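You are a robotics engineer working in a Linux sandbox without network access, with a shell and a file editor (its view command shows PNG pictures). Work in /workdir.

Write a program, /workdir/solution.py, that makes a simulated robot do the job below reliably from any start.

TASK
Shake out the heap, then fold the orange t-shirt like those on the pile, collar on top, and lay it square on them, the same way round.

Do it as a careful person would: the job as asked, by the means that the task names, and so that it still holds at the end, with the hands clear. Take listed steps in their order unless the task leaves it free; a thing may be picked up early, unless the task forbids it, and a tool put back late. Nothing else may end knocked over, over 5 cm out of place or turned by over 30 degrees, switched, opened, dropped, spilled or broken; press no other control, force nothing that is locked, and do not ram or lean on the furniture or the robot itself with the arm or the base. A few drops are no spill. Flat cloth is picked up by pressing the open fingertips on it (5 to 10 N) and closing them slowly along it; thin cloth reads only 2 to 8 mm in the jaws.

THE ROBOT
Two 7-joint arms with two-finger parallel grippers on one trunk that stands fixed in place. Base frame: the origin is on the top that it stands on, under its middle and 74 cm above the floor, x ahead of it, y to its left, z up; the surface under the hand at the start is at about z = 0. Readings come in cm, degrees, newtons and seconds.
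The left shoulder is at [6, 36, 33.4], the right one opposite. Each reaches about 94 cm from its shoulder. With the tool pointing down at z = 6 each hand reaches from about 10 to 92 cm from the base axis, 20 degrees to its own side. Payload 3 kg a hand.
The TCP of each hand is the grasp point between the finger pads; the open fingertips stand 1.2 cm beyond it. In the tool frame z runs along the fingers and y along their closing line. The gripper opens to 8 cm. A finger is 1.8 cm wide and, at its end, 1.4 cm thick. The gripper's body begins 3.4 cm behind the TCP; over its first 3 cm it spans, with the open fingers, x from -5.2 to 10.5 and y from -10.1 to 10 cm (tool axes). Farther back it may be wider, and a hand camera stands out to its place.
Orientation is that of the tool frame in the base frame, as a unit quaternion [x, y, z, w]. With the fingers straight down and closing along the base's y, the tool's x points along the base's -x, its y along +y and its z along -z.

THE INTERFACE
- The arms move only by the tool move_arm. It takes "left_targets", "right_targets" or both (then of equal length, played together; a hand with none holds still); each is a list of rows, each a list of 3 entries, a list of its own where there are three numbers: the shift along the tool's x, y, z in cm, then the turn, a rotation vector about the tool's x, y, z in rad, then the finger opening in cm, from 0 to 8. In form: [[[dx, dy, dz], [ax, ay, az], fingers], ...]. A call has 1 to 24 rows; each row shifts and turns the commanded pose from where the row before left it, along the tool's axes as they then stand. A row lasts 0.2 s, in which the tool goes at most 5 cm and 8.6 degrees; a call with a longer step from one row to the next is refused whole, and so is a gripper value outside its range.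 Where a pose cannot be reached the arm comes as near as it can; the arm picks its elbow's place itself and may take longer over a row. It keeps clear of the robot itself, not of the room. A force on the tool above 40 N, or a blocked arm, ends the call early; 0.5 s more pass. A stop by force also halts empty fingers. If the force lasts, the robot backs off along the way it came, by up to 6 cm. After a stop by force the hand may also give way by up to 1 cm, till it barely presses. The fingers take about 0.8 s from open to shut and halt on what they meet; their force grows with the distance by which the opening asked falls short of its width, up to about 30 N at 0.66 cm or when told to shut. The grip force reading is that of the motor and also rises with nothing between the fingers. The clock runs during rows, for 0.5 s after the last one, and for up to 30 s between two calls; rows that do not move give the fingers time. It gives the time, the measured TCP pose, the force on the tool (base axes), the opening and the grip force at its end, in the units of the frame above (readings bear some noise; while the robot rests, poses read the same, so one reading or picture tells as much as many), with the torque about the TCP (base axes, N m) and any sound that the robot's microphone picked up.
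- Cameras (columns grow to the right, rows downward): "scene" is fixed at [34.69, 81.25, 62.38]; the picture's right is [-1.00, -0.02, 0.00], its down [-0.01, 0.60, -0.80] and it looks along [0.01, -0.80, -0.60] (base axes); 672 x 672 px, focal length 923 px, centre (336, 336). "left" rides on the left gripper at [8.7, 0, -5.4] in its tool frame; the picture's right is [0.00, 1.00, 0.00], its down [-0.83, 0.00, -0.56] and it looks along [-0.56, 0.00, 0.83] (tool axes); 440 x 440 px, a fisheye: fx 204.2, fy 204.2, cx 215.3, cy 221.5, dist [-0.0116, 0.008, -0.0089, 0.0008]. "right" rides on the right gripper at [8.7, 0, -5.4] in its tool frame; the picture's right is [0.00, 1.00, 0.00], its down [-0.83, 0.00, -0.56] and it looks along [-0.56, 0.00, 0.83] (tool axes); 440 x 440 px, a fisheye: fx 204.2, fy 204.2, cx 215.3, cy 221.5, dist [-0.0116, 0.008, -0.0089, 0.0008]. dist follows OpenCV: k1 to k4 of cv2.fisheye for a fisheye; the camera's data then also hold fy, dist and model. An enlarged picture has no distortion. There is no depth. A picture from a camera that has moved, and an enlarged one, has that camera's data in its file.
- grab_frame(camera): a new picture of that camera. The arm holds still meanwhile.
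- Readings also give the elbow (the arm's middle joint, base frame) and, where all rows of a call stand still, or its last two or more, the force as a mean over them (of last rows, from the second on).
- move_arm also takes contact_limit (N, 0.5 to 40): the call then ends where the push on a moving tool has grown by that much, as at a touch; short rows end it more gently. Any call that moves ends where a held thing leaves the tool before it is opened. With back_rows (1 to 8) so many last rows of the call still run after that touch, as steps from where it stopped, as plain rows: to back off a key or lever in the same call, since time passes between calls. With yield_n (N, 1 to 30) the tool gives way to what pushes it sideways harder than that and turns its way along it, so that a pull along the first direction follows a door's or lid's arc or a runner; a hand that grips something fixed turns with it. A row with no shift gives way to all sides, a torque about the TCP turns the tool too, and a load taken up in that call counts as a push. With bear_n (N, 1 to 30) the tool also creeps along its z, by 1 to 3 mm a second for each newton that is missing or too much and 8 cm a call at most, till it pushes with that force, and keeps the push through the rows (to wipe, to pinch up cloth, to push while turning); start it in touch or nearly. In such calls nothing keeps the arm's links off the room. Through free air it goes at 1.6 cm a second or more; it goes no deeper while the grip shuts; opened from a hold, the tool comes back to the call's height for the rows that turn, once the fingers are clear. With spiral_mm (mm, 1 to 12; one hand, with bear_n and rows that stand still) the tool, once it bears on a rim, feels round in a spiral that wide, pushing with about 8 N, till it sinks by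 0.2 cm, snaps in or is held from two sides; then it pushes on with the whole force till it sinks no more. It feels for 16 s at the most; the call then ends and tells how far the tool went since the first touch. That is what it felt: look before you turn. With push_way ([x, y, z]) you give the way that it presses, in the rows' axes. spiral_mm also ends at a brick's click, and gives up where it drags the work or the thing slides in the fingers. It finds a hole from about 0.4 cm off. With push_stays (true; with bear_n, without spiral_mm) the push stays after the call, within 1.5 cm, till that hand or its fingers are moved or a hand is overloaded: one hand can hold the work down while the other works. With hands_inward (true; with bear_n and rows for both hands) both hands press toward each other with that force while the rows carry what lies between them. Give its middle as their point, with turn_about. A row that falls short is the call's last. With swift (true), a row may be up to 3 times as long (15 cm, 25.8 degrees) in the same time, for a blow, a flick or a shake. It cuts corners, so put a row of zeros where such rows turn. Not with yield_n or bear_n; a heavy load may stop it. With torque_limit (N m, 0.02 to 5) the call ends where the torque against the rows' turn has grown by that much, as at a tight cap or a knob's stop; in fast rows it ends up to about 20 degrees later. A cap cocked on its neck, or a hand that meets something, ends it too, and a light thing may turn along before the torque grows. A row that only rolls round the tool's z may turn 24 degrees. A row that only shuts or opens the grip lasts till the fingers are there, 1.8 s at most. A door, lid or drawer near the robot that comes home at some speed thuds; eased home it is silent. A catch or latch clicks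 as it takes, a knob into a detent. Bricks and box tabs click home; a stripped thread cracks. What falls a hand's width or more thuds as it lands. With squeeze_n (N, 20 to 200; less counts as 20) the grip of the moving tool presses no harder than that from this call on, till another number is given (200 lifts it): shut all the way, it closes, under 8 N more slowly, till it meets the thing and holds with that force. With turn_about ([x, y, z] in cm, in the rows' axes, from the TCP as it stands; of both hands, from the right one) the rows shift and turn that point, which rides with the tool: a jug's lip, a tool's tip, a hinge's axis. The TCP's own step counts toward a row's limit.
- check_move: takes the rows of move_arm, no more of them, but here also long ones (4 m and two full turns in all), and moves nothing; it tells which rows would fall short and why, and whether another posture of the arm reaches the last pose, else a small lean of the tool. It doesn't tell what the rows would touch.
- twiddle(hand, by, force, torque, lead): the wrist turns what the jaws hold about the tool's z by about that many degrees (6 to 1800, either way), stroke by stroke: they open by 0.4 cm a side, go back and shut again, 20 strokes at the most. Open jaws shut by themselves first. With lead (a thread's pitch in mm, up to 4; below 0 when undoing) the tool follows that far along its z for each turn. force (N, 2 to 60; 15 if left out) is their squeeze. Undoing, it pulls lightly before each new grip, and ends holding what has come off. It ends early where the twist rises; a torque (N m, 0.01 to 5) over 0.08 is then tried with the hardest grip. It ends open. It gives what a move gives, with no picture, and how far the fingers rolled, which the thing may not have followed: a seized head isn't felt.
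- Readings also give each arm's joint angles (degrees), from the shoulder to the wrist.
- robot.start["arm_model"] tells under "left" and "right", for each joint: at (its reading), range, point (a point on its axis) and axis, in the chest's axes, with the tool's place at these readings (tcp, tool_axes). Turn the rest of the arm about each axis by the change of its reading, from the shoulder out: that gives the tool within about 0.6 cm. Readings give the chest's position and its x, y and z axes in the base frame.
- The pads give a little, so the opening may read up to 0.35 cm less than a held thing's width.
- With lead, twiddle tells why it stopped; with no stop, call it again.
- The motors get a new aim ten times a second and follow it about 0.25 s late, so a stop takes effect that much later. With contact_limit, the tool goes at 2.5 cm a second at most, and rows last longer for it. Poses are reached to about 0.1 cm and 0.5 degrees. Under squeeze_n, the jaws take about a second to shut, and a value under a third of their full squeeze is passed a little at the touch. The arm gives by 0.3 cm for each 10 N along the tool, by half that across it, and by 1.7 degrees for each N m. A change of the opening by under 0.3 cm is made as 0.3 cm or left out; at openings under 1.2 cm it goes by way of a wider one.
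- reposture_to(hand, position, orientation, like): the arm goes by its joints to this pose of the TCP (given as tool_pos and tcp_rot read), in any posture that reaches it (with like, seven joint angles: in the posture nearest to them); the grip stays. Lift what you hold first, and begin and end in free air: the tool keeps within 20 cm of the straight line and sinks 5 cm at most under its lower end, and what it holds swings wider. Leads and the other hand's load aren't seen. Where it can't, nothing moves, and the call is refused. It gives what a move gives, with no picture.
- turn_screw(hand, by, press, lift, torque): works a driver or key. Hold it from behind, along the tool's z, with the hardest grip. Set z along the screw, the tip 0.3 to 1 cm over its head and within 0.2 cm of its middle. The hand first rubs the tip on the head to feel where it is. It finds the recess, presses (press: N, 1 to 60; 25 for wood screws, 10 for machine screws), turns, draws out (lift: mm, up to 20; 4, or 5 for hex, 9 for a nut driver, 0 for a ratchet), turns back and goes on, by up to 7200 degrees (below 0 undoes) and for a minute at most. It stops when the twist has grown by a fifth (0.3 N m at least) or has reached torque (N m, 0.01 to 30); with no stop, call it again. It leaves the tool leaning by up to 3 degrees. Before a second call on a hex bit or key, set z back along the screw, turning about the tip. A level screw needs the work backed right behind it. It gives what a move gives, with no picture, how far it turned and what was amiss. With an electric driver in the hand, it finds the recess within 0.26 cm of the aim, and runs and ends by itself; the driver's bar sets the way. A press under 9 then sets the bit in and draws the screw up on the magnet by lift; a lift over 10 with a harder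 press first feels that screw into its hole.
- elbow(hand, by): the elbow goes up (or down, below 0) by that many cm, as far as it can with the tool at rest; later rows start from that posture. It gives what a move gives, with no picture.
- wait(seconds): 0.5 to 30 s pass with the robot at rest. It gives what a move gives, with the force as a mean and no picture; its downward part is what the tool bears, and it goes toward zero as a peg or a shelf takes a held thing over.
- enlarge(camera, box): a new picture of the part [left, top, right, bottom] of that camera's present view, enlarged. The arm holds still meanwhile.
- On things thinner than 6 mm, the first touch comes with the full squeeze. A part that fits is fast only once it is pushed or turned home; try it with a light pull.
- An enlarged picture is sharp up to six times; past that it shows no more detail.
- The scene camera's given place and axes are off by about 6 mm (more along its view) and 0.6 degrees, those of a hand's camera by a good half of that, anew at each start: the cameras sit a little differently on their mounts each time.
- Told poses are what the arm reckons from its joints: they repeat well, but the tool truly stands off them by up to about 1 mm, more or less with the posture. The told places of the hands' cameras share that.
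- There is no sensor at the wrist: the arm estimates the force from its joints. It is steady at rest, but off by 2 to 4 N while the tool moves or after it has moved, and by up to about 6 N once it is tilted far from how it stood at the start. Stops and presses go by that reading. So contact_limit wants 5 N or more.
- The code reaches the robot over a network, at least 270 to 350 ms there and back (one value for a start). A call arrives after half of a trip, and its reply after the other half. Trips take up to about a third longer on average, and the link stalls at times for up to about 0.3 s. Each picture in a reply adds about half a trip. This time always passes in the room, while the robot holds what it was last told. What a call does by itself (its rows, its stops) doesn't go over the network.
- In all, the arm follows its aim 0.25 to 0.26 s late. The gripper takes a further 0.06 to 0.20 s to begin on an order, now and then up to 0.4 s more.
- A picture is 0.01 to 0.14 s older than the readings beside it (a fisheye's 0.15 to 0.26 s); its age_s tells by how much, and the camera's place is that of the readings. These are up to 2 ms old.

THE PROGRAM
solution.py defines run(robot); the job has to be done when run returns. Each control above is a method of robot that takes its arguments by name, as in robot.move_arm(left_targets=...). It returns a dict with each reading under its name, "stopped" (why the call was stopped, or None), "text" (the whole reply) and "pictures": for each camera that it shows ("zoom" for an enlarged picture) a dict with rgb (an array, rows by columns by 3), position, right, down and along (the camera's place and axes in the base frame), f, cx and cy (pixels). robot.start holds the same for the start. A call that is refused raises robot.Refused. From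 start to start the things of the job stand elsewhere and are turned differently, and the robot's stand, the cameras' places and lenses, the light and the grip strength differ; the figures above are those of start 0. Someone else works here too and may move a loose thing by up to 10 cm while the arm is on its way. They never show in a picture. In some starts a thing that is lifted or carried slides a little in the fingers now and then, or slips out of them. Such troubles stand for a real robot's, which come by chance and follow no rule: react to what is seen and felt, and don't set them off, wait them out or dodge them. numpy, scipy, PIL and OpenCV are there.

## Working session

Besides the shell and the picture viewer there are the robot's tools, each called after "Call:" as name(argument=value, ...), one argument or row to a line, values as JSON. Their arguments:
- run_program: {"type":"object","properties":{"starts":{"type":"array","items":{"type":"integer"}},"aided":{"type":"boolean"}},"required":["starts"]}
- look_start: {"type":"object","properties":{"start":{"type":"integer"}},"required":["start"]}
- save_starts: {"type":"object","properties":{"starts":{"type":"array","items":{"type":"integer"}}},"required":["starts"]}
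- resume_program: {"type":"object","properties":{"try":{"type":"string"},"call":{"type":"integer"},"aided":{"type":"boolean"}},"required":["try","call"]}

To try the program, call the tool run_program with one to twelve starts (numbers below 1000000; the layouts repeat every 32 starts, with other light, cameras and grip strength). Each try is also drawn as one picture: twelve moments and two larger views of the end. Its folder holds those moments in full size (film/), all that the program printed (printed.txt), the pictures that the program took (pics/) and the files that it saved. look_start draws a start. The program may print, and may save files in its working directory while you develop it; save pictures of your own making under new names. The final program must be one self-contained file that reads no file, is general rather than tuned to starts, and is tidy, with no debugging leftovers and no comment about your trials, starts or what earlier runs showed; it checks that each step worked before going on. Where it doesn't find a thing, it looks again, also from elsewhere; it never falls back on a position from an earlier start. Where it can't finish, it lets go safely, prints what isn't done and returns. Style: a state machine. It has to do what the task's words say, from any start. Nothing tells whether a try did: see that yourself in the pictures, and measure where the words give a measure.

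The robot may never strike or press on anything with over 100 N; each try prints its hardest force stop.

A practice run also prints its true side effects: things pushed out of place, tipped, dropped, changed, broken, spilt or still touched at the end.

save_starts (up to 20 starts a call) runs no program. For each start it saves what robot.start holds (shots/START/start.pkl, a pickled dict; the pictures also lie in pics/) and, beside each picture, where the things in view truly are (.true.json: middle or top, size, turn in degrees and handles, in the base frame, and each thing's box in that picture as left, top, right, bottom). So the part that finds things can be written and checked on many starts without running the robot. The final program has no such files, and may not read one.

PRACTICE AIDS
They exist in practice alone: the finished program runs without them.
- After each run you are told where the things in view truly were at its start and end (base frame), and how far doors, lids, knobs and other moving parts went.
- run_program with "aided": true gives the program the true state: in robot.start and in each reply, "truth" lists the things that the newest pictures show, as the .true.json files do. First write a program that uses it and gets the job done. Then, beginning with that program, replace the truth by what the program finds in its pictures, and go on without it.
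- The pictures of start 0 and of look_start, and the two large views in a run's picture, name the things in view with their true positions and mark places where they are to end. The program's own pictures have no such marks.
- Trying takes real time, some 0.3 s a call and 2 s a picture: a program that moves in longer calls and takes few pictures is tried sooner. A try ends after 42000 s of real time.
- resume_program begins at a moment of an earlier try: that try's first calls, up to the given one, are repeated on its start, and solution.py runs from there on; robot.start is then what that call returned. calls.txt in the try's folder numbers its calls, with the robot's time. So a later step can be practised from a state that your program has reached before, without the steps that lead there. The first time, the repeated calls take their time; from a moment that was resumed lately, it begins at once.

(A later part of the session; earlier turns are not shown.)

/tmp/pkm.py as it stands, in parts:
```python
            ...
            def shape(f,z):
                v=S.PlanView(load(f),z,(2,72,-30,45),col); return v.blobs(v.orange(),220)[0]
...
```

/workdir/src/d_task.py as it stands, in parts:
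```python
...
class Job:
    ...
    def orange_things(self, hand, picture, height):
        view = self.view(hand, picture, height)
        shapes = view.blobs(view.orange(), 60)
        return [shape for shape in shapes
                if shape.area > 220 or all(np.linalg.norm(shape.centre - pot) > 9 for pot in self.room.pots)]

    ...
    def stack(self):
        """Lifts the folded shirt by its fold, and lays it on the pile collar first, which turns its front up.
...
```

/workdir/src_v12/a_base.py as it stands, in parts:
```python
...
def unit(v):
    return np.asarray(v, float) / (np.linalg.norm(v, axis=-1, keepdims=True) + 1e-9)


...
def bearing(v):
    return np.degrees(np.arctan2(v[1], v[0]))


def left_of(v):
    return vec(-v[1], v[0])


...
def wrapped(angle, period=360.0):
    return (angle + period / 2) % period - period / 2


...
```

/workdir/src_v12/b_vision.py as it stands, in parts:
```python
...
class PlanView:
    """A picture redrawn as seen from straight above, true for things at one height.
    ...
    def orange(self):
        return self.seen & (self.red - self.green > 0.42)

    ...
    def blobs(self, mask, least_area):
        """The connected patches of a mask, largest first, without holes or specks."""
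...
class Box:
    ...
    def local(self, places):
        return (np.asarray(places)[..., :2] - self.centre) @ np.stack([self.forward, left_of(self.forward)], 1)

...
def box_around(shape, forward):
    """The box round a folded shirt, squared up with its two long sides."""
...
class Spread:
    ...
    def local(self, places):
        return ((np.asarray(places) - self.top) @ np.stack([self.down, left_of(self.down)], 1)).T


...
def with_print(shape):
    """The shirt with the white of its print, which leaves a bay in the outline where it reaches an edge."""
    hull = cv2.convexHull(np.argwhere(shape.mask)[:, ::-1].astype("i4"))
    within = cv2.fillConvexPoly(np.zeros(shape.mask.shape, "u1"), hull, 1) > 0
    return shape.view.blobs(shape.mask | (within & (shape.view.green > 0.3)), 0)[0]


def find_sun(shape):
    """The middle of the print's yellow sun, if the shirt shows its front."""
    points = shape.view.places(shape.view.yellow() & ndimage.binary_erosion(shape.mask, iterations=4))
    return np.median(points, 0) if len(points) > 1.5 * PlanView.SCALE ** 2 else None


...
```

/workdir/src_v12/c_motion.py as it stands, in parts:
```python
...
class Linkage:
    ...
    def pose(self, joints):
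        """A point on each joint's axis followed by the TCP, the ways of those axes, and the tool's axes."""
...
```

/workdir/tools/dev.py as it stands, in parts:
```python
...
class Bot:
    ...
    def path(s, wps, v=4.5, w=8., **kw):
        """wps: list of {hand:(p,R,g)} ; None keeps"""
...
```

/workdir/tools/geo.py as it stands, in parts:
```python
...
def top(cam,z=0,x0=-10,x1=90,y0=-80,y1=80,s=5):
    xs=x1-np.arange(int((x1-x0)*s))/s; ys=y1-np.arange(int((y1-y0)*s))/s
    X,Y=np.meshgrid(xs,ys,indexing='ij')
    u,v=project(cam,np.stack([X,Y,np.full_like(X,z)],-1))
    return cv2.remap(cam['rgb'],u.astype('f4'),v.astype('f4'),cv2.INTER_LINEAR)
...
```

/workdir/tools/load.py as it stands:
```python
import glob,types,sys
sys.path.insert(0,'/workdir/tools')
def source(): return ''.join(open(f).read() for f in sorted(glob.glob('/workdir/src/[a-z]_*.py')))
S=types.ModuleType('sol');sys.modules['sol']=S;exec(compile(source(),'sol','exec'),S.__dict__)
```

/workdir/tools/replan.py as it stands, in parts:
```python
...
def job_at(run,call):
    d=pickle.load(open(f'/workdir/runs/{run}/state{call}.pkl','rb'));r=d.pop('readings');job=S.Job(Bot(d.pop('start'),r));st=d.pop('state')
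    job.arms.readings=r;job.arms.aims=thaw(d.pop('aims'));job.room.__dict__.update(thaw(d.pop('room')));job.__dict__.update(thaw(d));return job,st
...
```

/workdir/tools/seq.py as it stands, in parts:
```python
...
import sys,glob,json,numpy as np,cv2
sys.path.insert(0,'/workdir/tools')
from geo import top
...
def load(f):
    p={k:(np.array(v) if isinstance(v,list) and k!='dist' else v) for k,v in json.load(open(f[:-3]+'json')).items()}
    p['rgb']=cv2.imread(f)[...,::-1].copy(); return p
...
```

View /workdir/viz/a.png

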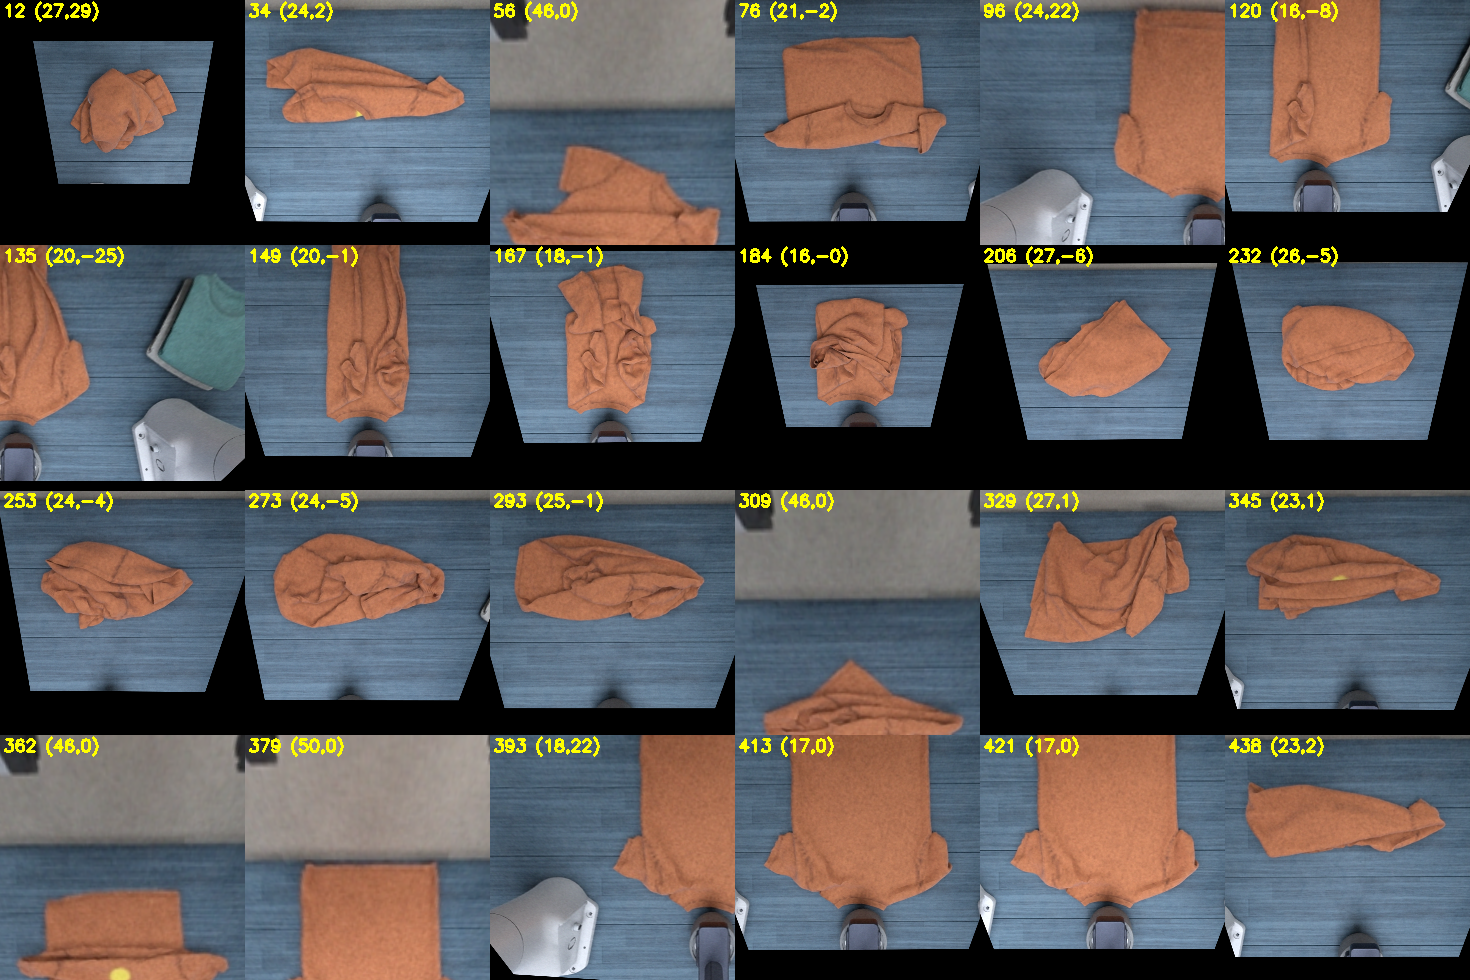

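```bash
cd /workdir && cat > tools/seq2.py <<'EOF'
# seq2.py RUNDIR[:from:to].. s= per= : zoom pictures of final-build tries, from above, centred on the shirt
import sys,glob,json,numpy as np,cv2
sys.path.insert(0,'/workdir/tools')
from geo import top
from seq import load
from load import S
opt=dict(a.split('=') for a in sys.argv[1:] if '=' in a); s=float(opt.get('s',5)); per=int(opt.get('per',6)); h=float(opt.get('h',25)); w=float(opt.get('w',h))
ims=[]
for a in [a for a in sys.argv[1:] if '=' not in a]:
    d,*r=a.split(':'); lo,hi=map(int,r) if r else (0,999)
    col=S.PlanView(load(f'/workdir/runs/{d}/pics/000_right.png'),0,(22,48,-10,50)).table_colour
    for f in sorted(glob.glob(f'/workdir/runs/{d}/pics/*_zoom.png')):
        n=int(f.split('/')[-1][:3])
        if not lo<=n<=hi: continue
        p=load(f); v=S.PlanView(p,1,(2,75,-60,55),col); b=v.blobs(v.orange(),100)
        if not b: continue
        c=(b[0].outline.max(0)+b[0].outline.min(0))/2
        im=top(p,1.0,c[0]-h,c[0]+h,c[1]-w,c[1]+w,s)[:int(2*h*s)-1,:int(2*w*s)-1].copy()
        cv2.putText(im,f'{d[-3:]}@{n} {b[0].outline[:,0].min():.0f}-{b[0].outline[:,0].max():.0f}',(3,16),0,.5,(255,255,0),1); ims.append(im)
while len(ims)>per and len(ims)%per: ims.append(0*ims[0])
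out=np.vstack([np.hstack(ims[i:i+per]) for i in range(0,len(ims),per)])
cv2.imwrite('/workdir/viz/a.png',out[...,::-1]);print(out.shape)
EOF
for d in 032_start562 033_start573 033_start574 034_start585 034_start586; do echo $d; ls runs/$d/pics | grep zoom.png | cut -c1-3 | tr '\n' ' '; echo; cat runs/$d/printed.txt | cut -c1-200 | uniq -c; done
```

```text
032_start562
013 033 054 083 101 124 140 161 183 203 
      1 The shirt lies folded on the pile.
033_start573
012 034 055 076 095 115 128 145 160 172 186 204 224 253 
      1 fold_side: a hand did not get to its place
      1 fold_side: stopped in row 2 (right hand): the arm was blocked; the commanded pose is now the measured one
      1 The shirt lies folded on the pile.
033_start574
013 032 054 078 100 120 135 148 169 188 211 234 251 265 295 313 327 341 355 368 388 404 406 408 410 412 414 416 418 420 422 424 426 429 
      1 draw_in: the cloth slipped out of the fingers
     13 spread_out: the hands have no room to take the shirt there
      1 Not done: the shirt is not folded or laid on the pile.
034_start585
012 032 054 078 096 109 126 141 161 163 165 
      2 stack: the hands have no room to take the shirt there
      1 The shirt lies folded on the pile.
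034_start586
015 037 058 080 100 118 132 147 167 188 
      1 The shirt lies folded on the pile.
```

```bash
cd /workdir && python3 tools/seq2.py 032_start562:100:190 033_start573:90:230 034_start585:70:145 034_start587:90:190 per=8 s=5 h=24 w=19
```

```text
(956, 1512, 3)
```

View /workdir/viz/a.png

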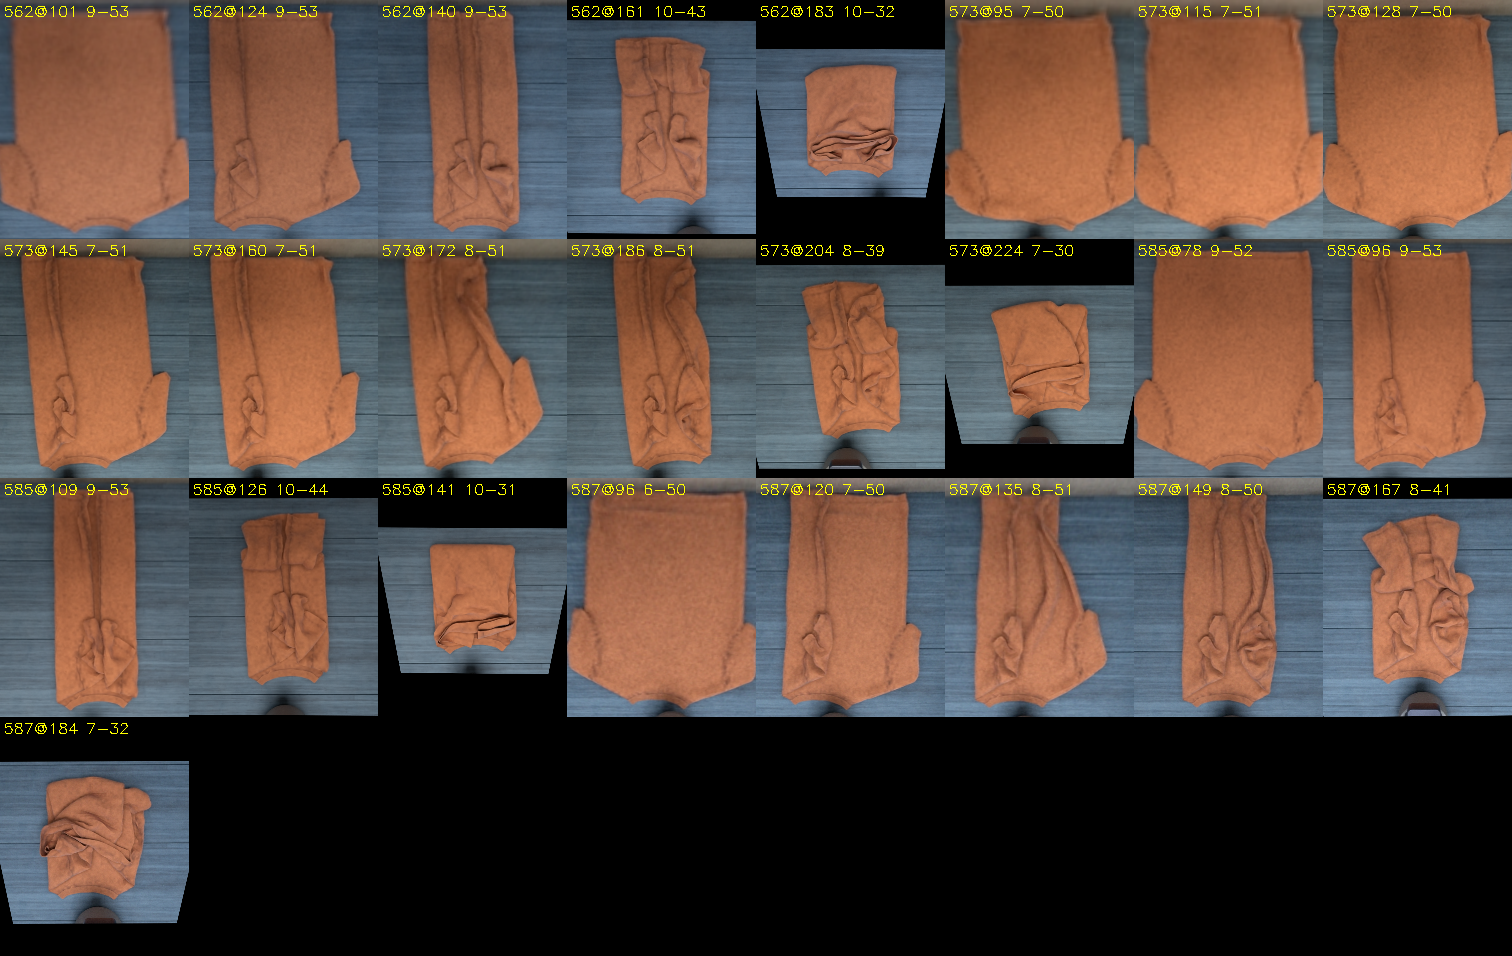

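```bash
cd /workdir && cat > tools/skew3.py <<'EOF'
# skew3.py RUN.. : lean of the hands through the lay against the final skew (dev runs)
import sys,glob,re,pickle,numpy as np
sys.path.insert(0,'/workdir/tools')
from replan import job_at,S
np.set_printoptions(precision=1,suppress=True,linewidth=220,sign=' ',floatmode='fixed')
PILES={int(l.split()[0]):[float(x) for x in l.split()[1:]] for l in open('/workdir/tools/piles.txt')}
def parse(l):
    m=re.match(r'(\d+) (\w+) (\w+) t=([\d.]+) n=(\d+) L\((.*?)\) g([-\d.]+) F\((.*?)\) J\((.*?)\) R\((.*?)\) g([-\d.]+) F\((.*?)\) J\((.*?)\)',l)
    a=lambda s:np.array(s.split(','),float)
    return dict(n=int(m[1]),tag=m[2],name=m[3],rows=int(m[5]),left=a(m[6]),gl=float(m[7]),Jleft=a(m[9]),right=a(m[10]),gr=float(m[11]),Jright=a(m[13]))
OUT=[]
for run in sys.argv[1:]:
  for d in sorted(glob.glob(f'/workdir/runs/{run}_start*')):
    st=int(d.split('start')[1])
    P=pickle.load(open(d+'/pics.pkl','rb')); calls=sorted(int(f.split('state')[1][:-4]) for f in glob.glob(d+'/state*.pkl'))
    log=[parse(l) for l in open(d+'/log.txt')]
    for p in P:
        if p['tag']!='check' or not p['zoom']: continue
        c=max(c for c in calls if c<p['call']); c0=max(k for k in calls if k<c)
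        job,s=job_at(d.split('/')[-1],c0)
        if s!='stack': continue
        pile=job.room.pile; pk=job.packet
        shirt=S.with_print(job.orange_things(p['cam'],p,S.PILE_HEIGHT+1.0)[0]); laid=S.box_around(shirt,pile.forward)
        L=[l for l in log if c0<l['n']<=c and l['name']=='move_arm']
        k=next(i for i,l in enumerate(L) if l['gl']<2 and l['gr']<2)
        hold=[l for l in L[k:] if l['gl']<2]
        def lean(l,h,box):
            up=-job.arms.linkages[h].pose(l['J'+h])[2][:,2]; v=S.unit(up[:2])*np.degrees(np.arccos(up[2])); return v@np.stack([box.forward,S.left_of(box.forward)],1)
        sun=S.find_sun(shirt); turn=S.wrapped(S.bearing(laid.forward)-S.bearing(pile.forward))
        e=hold[-1]; top=max(hold,key=lambda l:l['left'][2]+l['left'][0]*.01); top=[l for l in hold if l['left'][2]>20][-1]
        rec=dict(st=st,head=S.bearing(pile.forward),turn=turn,sun=pile.local(sun),off=pile.local(laid.centre),dg=e['gl']-e['gr'],relay=L[k]['left'][2]>5,
                 pin=[lean(L[k],h,pk) for h in S.HANDS],top=[lean(top,h,pile) for h in S.HANDS],end=[lean(e,h,pile) for h in S.HANDS],pos=[np.r_[pile.local(e[h]),e[h][2]] for h in S.HANDS],dz=L[k-1]['right'][2]-L[k-1]['left'][2],bias=S.bearing(pile.forward)-PILES.get(st%32,[0,0,np.nan])[2]-90)
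        OUT.append(rec)
        print(st,st%32,'head %4.0f bias %4.1f TURN %5.1f'%(rec['head'],rec['bias'],turn),'dg %5.2f'%rec['dg'],'pin',*rec['pin'],'top',*rec['top'],'end',*rec['end'],'pos',*rec['pos'])
pickle.dump(OUT,open('/tmp/skew3.pkl','wb'))
EOF
python3 tools/skew3.py 028 029 030 031 2>&1 | cut -c1-230
```

```text
448 0 head   12 bias  2.3 TURN  -0.3 dg  0.03 pin [ -9.5 -15.9] [-10.3  35.4] top [  0.0  20.6] [ -0.8 -30.3] end [ 12.5  13.6] [  6.9 -37.6] pos [-7.0  6.4  7.4] [-7.1 -6.2  7.4]
450 2 head   25 bias  1.2 TURN  -5.9 dg  0.13 pin [ -9.2 -25.5] [-11.1  34.7] top [-0.4 22.4] [-13.7 -21.0] end [-2.4 18.3] [ -2.2 -26.7] pos [-7.4  6.8  7.5] [-7.3 -6.9  7.4]
451 3 head  -11 bias  0.9 TURN  -1.5 dg  0.00 pin [-10.7 -24.6] [-10.1  35.0] top [-27.1  35.5] [  0.5 -25.3] end [-1.0 25.7] [ -0.2 -25.5] pos [-6.9  6.4  7.4] [-7.1 -6.4  7.5]
452 4 head   -9 bias  1.3 TURN  -5.1 dg -0.03 pin [ -9.3 -25.0] [-10.6  34.4] top [-15.6  37.8] [ -1.2 -25.4] end [  1.9  21.0] [  4.3 -29.3] pos [-7.2  6.3  7.4] [-7.3 -6.3  7.5]
455 7 head  -12 bias  1.9 TURN  -1.3 dg  0.02 pin [ -8.8 -26.7] [-11.4  35.0] top [-29.0  18.9] [ -0.1 -25.4] end [  4.6  26.9] [ 15.1 -21.5] pos [-7.1  6.6  7.3] [-7.2 -6.6  7.5]
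457 9 head   22 bias  2.0 TURN   1.9 dg  0.41 pin [-10.4 -20.4] [-14.0  34.9] top [  2.9  19.6] [-24.8 -22.5] end [ 33.8   2.4] [  7.0 -24.6] pos [-6.0  6.6  8.8] [-6.0 -6.8  8.7]
458 10 head   20 bias  1.1 TURN  -3.4 dg  0.00 pin [-10.0 -14.9] [-14.7  35.2] top [  2.5  20.8] [ -0.7 -31.9] end [ 31.0   9.6] [  3.8 -33.0] pos [-7.2  6.3  7.5] [-7.4 -6.4  7.5]
460 12 head    9 bias  1.6 TURN  -4.6 dg -0.18 pin [ -9.0 -26.5] [-11.6  34.8] top [-18.1  43.5] [  0.8 -25.5] end [-5.6 30.8] [ -8.8 -24.0] pos [-7.1  6.5  7.3] [-7.1 -6.5  7.4]
462 14 head  -30 bias  2.2 TURN  -4.7 dg  0.00 pin [-10.4 -25.0] [-9.0 20.4] top [-14.7  26.6] [  1.9 -22.0] end [-2.6 22.7] [ 28.2 -29.4] pos [-7.1  6.9  7.4] [-7.1 -6.9  7.4]
467 19 head   11 bias  1.8 TURN  -5.1 dg  0.03 pin [-11.3 -19.6] [-13.1  31.2] top [-5.9 26.7] [-34.0 -18.7] end [  3.1  20.1] [ -0.2 -25.9] pos [-7.4  7.0  7.4] [-7.2 -7.1  7.4]
470 22 head    9 bias  1.7 TURN   2.0 dg  0.04 pin [ -9.9 -23.8] [-9.5 36.0] top [-18.3  43.6] [-18.0 -22.1] end [-2.2 25.7] [ -4.4 -25.0] pos [-7.2  6.2  7.5] [-7.4 -6.5  7.3]
480 0 head   12 bias  1.7 TURN  -1.8 dg  0.03 pin [-10.1 -19.8] [-9.6 35.6] top [-0.8 20.6] [ -0.9 -30.5] end [  6.8  14.0] [  7.2 -36.4] pos [-6.2  6.4  7.3] [-6.2 -6.5  7.4]
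483 3 head  -11 bias  1.4 TURN   0.2 dg -0.03 pin [-11.1 -24.9] [-8.7 34.9] top [-42.1  32.9] [-10.6 -26.9] end [-1.1 25.9] [ -0.6 -25.6] pos [-6.3  6.5  7.4] [-6.4 -6.5  7.4]
490 10 head   20 bias  1.5 TURN   2.4 dg  0.00 pin [-13.9 -26.3] [-11.2  34.5] top [  1.9  19.5] [-14.7 -26.7] end [ 23.2  18.8] [  3.1 -33.7] pos [-6.1  6.7  7.5] [-6.1 -6.6  7.4]
492 12 head    9 bias  2.2 TURN  -1.2 dg  0.06 pin [-10.6 -25.1] [-8.0 30.5] top [-22.3  49.7] [  0.2 -25.0] end [-4.7 31.2] [ -8.1 -18.6] pos [-6.5  7.1  7.5] [-6.5 -7.2  7.5]
496 16 head  -13 bias  2.6 TURN  -2.2 dg  0.05 pin [ -9.9 -26.2] [-9.9 19.9] top [-52.2   3.5] [-27.6 -32.3] end [  0.7  21.1] [  7.4 -28.9] pos [-7.0  6.6  7.5] [-7.1 -6.7  7.5]
497 17 head  -27 bias  1.6 TURN  -2.8 dg  0.00 pin [-10.1 -15.0] [-11.3  34.8] top [-42.1  28.1] [  2.2 -26.1] end [-2.9 26.0] [ 17.2 -42.3] pos [-6.3  7.1  7.5] [-6.4 -6.9  7.5]
498 18 head   11 bias  2.1 TURN  -5.2 dg  0.03 pin [-13.2 -20.6] [-13.4  33.5] top [-21.8  20.1] [-45.5 -25.9] end [  1.4  10.0] [ 24.5 -30.2] pos [-6.8  7.3  7.5] [-6.6 -7.2  7.3]
502 22 head    9 bias  1.8 TURN  -0.5 dg  0.03 pin [-11.5 -24.4] [-13.3  31.0] top [-33.6  41.6] [-53.0 -16.4] end [-1.8 25.3] [ -4.0 -24.1] pos [-6.6  7.2  7.4] [-6.7 -7.1  7.4]
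510 30 head  -21 bias  nan TURN  -6.6 dg -0.12 pin [-13.7 -25.8] [-10.7  19.3] top [-20.4  12.9] [  7.7 -18.0] end [  6.4  24.2] [37.3 -1.3] pos [-4.7  7.3  8.5] [-4.8 -7.0  8.8]
512 0 head   12 bias  1.8 TURN  -0.2 dg -0.03 pin [-10.3 -20.1] [-14.5  35.4] top [-0.5 20.4] [ -0.1 -25.2] end [  7.4  14.0] [  9.4 -32.9] pos [-6.3  7.1  7.5] [-6.3 -7.1  7.5]
513 1 head   -1 bias  1.5 TURN  -6.1 dg  0.06 pin [ -9.9 -15.4] [-10.6  34.6] top [-1.0 25.5] [ -0.6 -24.7] end [ 14.8  19.7] [  9.3 -44.4] pos [-6.6  6.6  7.3] [-6.7 -6.5  7.4]
513 1 head   -1 bias  1.5 TURN  -0.4 dg  0.05 pin [  4.8  45.0] [  6.9 -54.8] top [  4.6  25.0] [  5.2 -29.8] end [  5.3  14.8] [  9.8 -39.6] pos [-4.6  6.3  7.5] [-4.5 -6.4  7.4]
514 2 head   25 bias  1.4 TURN  -3.3 dg  0.08 pin [ -8.5 -20.6] [-12.1  34.1] top [-1.2 21.7] [-19.7 -18.2] end [-2.6 17.9] [ -2.7 -26.5] pos [-6.5  6.9  7.4] [-6.5 -6.9  7.5]
515 3 head  -11 bias  1.2 TURN   1.6 dg  0.00 pin [-11.8 -23.6] [-11.7  31.6] top [-41.6  32.4] [-14.4 -28.1] end [  1.3  25.6] [ -0.3 -25.9] pos [-6.7  6.9  7.4] [-6.6 -6.7  7.3]
516 4 head   -9 bias  1.3 TURN  -3.0 dg -0.05 pin [ -8.6 -26.0] [-10.6  34.9] top [-16.3  37.9] [  3.8 -24.9] end [  2.2  20.6] [  4.2 -29.8] pos [-6.3  6.9  7.4] [-6.6 -6.7  7.5]
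516 4 head   -9 bias  1.3 TURN  -3.9 dg  0.03 pin [-3.6 19.7] [ -3.3 -37.0] top [-10.3  34.2] [  2.9 -24.7] end [  1.8  21.0] [  4.2 -25.2] pos [-4.5  6.9  7.4] [-4.5 -6.7  7.5]
517 5 head   -7 bias  1.9 TURN  -4.0 dg  0.06 pin [-14.4 -20.5] [-12.0  34.2] top [-24.3  37.1] [  2.4 -25.2] end [  1.5  25.4] [  4.6 -29.3] pos [-6.3  7.3  7.5] [-6.5 -7.1  7.5]
518 6 head   14 bias  2.1 TURN   1.2 dg  0.00 pin [-10.1 -25.1] [-9.9 30.6] top [-3.6 26.4] [ -0.9 -26.0] end [ 25.3  19.9] [ -2.0 -25.5] pos [-7.2  6.9  7.5] [-7.2 -7.0  7.4]
519 7 head  -12 bias  2.1 TURN   2.3 dg  0.04 pin [-12.8 -24.0] [-10.6  36.7] top [-33.8  18.9] [ -9.1 -27.9] end [  4.3  26.7] [  4.0 -24.2] pos [-6.5  6.6  7.4] [-6.4 -6.7  7.5]
520 8 head   21 bias  1.6 TURN   3.0 dg -0.06 pin [-10.1 -25.1] [-8.5 35.6] top [  2.3  20.0] [  0.2 -26.9] end [ 33.9  19.1] [  9.3 -35.7] pos [-5.4  6.5  8.6] [-5.3 -6.8  8.7]
521 9 head   22 bias  1.6 TURN   8.7 dg  0.15 pin [-13.7 -25.3] [-11.3  34.5] top [  2.6  19.8] [-29.5 -20.4] end [ 36.7  13.1] [ 13.3 -21.3] pos [-5.1  6.8  8.7] [-4.8 -7.0  8.8]
522 10 head   20 bias  1.4 TURN   2.3 dg  0.15 pin [-13.3 -21.4] [-12.3  33.7] top [  2.6  19.3] [-14.9 -25.6] end [ 26.4  11.3] [  3.1 -33.3] pos [-6.2  6.5  7.4] [-6.2 -6.5  7.3]
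524 12 head    9 bias  1.8 TURN   0.7 dg  0.02 pin [-10.8 -24.7] [-14.0  30.6] top [-21.8  48.5] [ -4.3 -24.6] end [-5.7 31.7] [ -8.7 -24.4] pos [-5.9  6.4  7.4] [-6.0 -6.5  7.4]
525 13 head   10 bias  2.1 TURN  -5.4 dg -0.12 pin [-12.8 -31.5] [-10.8  14.6] top [ 10.0  54.8] [ -3.6 -23.9] end [ 23.1  47.1] [  0.1 -24.9] pos [-5.4  7.2  7.4] [-5.5 -7.2  7.4]
526 14 head  -30 bias  2.0 TURN  -4.3 dg  0.05 pin [-12.8 -24.0] [-10.6  31.3] top [-21.4  28.1] [  3.4 -26.6] end [-1.7 22.7] [ 24.3 -32.3] pos [-5.5  6.7  7.5] [-5.5 -6.7  7.5]
527 15 head   30 bias  1.7 TURN  -1.3 dg  0.00 pin [-12.6 -24.2] [-13.3  31.1] top [  1.0  22.6] [ -4.1 -26.6] end [-3.3 24.1] [ -3.6 -26.6] pos [-6.5  6.6  7.5] [-6.5 -6.7  7.4]
528 16 head  -14 bias  2.3 TURN  -2.5 dg -0.11 pin [-10.6 -24.9] [-8.3 21.2] top [-46.9   4.1] [-23.1 -31.3] end [-0.9 21.0] [  9.4 -17.9] pos [-5.4  7.0  7.5] [-5.3 -6.8  7.5]
529 17 head  -27 bias  1.8 TURN  -2.5 dg  0.16 pin [-10.3 -19.7] [-14.2  35.7] top [-42.8  28.4] [  2.7 -26.7] end [-2.0 26.6] [ 13.6 -37.7] pos [-5.6  6.7  7.5] [-5.7 -6.5  7.3]
530 18 head   11 bias  1.5 TURN   2.6 dg  0.19 pin [-12.0 -24.2] [-12.5  35.5] top [-21.8  19.7] [-46.0 -26.7] end [  1.8  10.0] [ 18.7 -39.1] pos [-6.0  6.3  7.6] [-5.9 -6.5  7.4]
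533 21 head   16 bias  1.3 TURN   2.0 dg  0.10 pin [ -9.6 -25.1] [-15.3  35.4] top [  0.9  20.5] [  2.3 -31.2] end [  8.6  13.0] [  4.9 -37.6] pos [-5.5  6.6  7.5] [-5.6 -6.6  7.4]
534 22 head    9 bias  1.9 TURN   1.8 dg  0.13 pin [ -9.8 -25.7] [-10.9  34.7] top [-27.2  44.4] [-49.2 -22.8] end [-1.2 25.3] [ -4.3 -24.7] pos [-5.8  6.6  7.3] [-6.1 -6.6  7.4]
555 11 head  -25 bias  1.7 TURN  -3.9 dg -0.04 pin [-11.3 -14.0] [-12.8  35.9] top [-53.3   7.3] [  2.1 -26.8] end [  6.9  31.8] [ 25.5 -42.1] pos [-6.4  6.7  7.5] [-6.5 -6.7  7.5]
```

```bash
cd /workdir && cat > /tmp/reg2.py <<'EOF'
import pickle,numpy as np
O=[r for r in pickle.load(open('/tmp/skew3.pkl','rb')) if not r['relay']]
def fit(y,cols,names):
    X=np.c_[np.ones(len(y)),np.array(cols).T]; b=np.linalg.lstsq(X,y,rcond=None)[0]; r=y-X@b; s=r.std(ddof=X.shape[1]); se=s*np.sqrt(np.diag(np.linalg.inv(X.T@X)))
    print('  sd %.2f -> %.2f'%(y.std(),s),*['%s %.3f+-%.3f'%t for t in zip(['c']+names,b,se)]); return r
for lo in (0,480):
    Q=[r for r in O if r['st']>=lo]; g=lambda f:np.array([f(r) for r in Q])
    head=g(lambda r:r['head']); dl=g(lambda r:r['end'][0][0]-r['end'][1][0]); dt=g(lambda r:r['top'][0][0]-r['top'][1][0]); dg=g(lambda r:r['dg']); dz=g(lambda r:r['dz']); sl=g(lambda r:r['end'][0][1]+r['end'][1][1]); st=g(lambda r:r['top'][0][1]+r['top'][1][1])
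    print(lo,len(Q),'bias',np.nanmean(g(lambda r:r['bias'])),np.nanstd(g(lambda r:r['bias'])))
    for n,y in(('turn',g(lambda r:r['turn'])),('sun',g(lambda r:r['sun'][1])),('off',g(lambda r:r['off'][1]))):
        print(n)
        fit(y,[dl],['dlean']); fit(y,[dl,dg],['dlean','dg']); fit(y,[dl,dg,head],['dlean','dg','head']); fit(y,[dl,dz],['dlean','dz']); fit(y,[dl,dg,dt,sl,st],['dlean','dg','dtop','side','sidetop'])
    fit(g(lambda r:r['off'][0]),[g(lambda r:r['end'][0][0]+r['end'][1][0])/2,g(lambda r:r['pos'][0][0])],['lean','pos'])
EOF
python3 /tmp/reg2.py
```

```text
0 41 bias 1.724507546069693 0.3598752960254195
turn
  sd 3.25 -> 2.91 c -1.394+-0.454 dlean 0.104+-0.030
  sd 3.25 -> 2.75 c -1.721+-0.451 dlean 0.091+-0.029 dg 10.599+-4.467
  sd 3.25 -> 2.78 c -1.709+-0.459 dlean 0.098+-0.041 dg 10.826+-4.621 head -0.009+-0.037
  sd 3.25 -> 2.91 c -1.653+-0.529 dlean 0.108+-0.030 dz 1.508+-1.584
  sd 3.25 -> 2.81 c -1.545+-0.634 dlean 0.102+-0.034 dg 12.132+-5.423 dtop -0.006+-0.025 side 0.028+-0.049 sidetop -0.040+-0.040
sun
  sd 1.29 -> 1.27 c 0.509+-0.198 dlean 0.024+-0.013
  sd 1.29 -> 1.08 c 0.295+-0.178 dlean 0.015+-0.011 dg 6.941+-1.764
  sd 1.29 -> 1.10 c 0.285+-0.181 dlean 0.010+-0.016 dg 6.771+-1.821 head 0.007+-0.015
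  sd 1.29 -> 1.22 c 0.279+-0.223 dlean 0.027+-0.013 dz 1.341+-0.666
  sd 1.29 -> 1.00 c 0.131+-0.226 dlean 0.002+-0.012 dg 4.042+-1.932 dtop 0.012+-0.009 side -0.040+-0.018 sidetop 0.025+-0.014
off
  sd 0.70 -> 0.70 c 0.055+-0.109 dlean 0.011+-0.007
  sd 0.70 -> 0.62 c -0.048+-0.103 dlean 0.007+-0.006 dg 3.318+-1.016
  sd 0.70 -> 0.62 c -0.060+-0.103 dlean 0.000+-0.009 dg 3.096+-1.036 head 0.009+-0.008
  sd 0.70 -> 0.67 c -0.078+-0.122 dlean 0.013+-0.007 dz 0.773+-0.364
  sd 0.70 -> 0.56 c -0.125+-0.126 dlean 0.000+-0.007 dg 1.273+-1.077 dtop 0.008+-0.005 side -0.026+-0.010 sidetop 0.006+-0.008
  sd 1.08 -> 1.00 c 4.281+-1.661 lean -0.049+-0.020 pos 0.705+-0.250
480 30 bias 1.759601918909146 0.31867917268727813
turn
  sd 3.33 -> 2.83 c -0.884+-0.516 dlean 0.124+-0.034
  sd 3.33 -> 2.51 c -1.353+-0.486 dlean 0.119+-0.030 dg 16.900+-5.805
  sd 3.33 -> 2.56 c -1.356+-0.497 dlean 0.117+-0.042 dg 16.769+-6.099 head 0.003+-0.038
  sd 3.33 -> 2.59 c -1.370+-0.509 dlean 0.155+-0.033 dz 4.395+-1.723
  sd 3.33 -> 2.52 c -1.081+-0.625 dlean 0.131+-0.035 dg 20.239+-7.243 dtop 0.003+-0.025 side 0.042+-0.051 sidetop -0.067+-0.040
sun
  sd 1.42 -> 1.40 c 0.462+-0.256 dlean 0.027+-0.017
  sd 1.42 -> 1.14 c 0.174+-0.220 dlean 0.024+-0.014 dg 10.399+-2.625
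  sd 1.42 -> 1.15 c 0.162+-0.222 dlean 0.015+-0.019 dg 9.913+-2.731 head 0.012+-0.017
  sd 1.42 -> 1.33 c 0.267+-0.263 dlean 0.040+-0.017 dz 1.763+-0.889
  sd 1.42 -> 1.07 c 0.100+-0.266 dlean 0.011+-0.015 dg 5.906+-3.078 dtop 0.014+-0.010 side -0.040+-0.022 sidetop 0.019+-0.017
off
  sd 0.78 -> 0.78 c 0.080+-0.142 dlean 0.015+-0.009
  sd 0.78 -> 0.64 c -0.076+-0.123 dlean 0.013+-0.008 dg 5.607+-1.473
  sd 0.78 -> 0.63 c -0.087+-0.123 dlean 0.004+-0.010 dg 5.155+-1.505 head 0.012+-0.009
  sd 0.78 -> 0.71 c -0.051+-0.140 dlean 0.023+-0.009 dz 1.178+-0.475
  sd 0.78 -> 0.55 c -0.135+-0.137 dlean 0.007+-0.008 dg 2.573+-1.590 dtop 0.008+-0.005 side -0.028+-0.011 sidetop 0.005+-0.009
  sd 1.00 -> 0.81 c 5.308+-1.799 lean -0.083+-0.020 pos 0.824+-0.282
```

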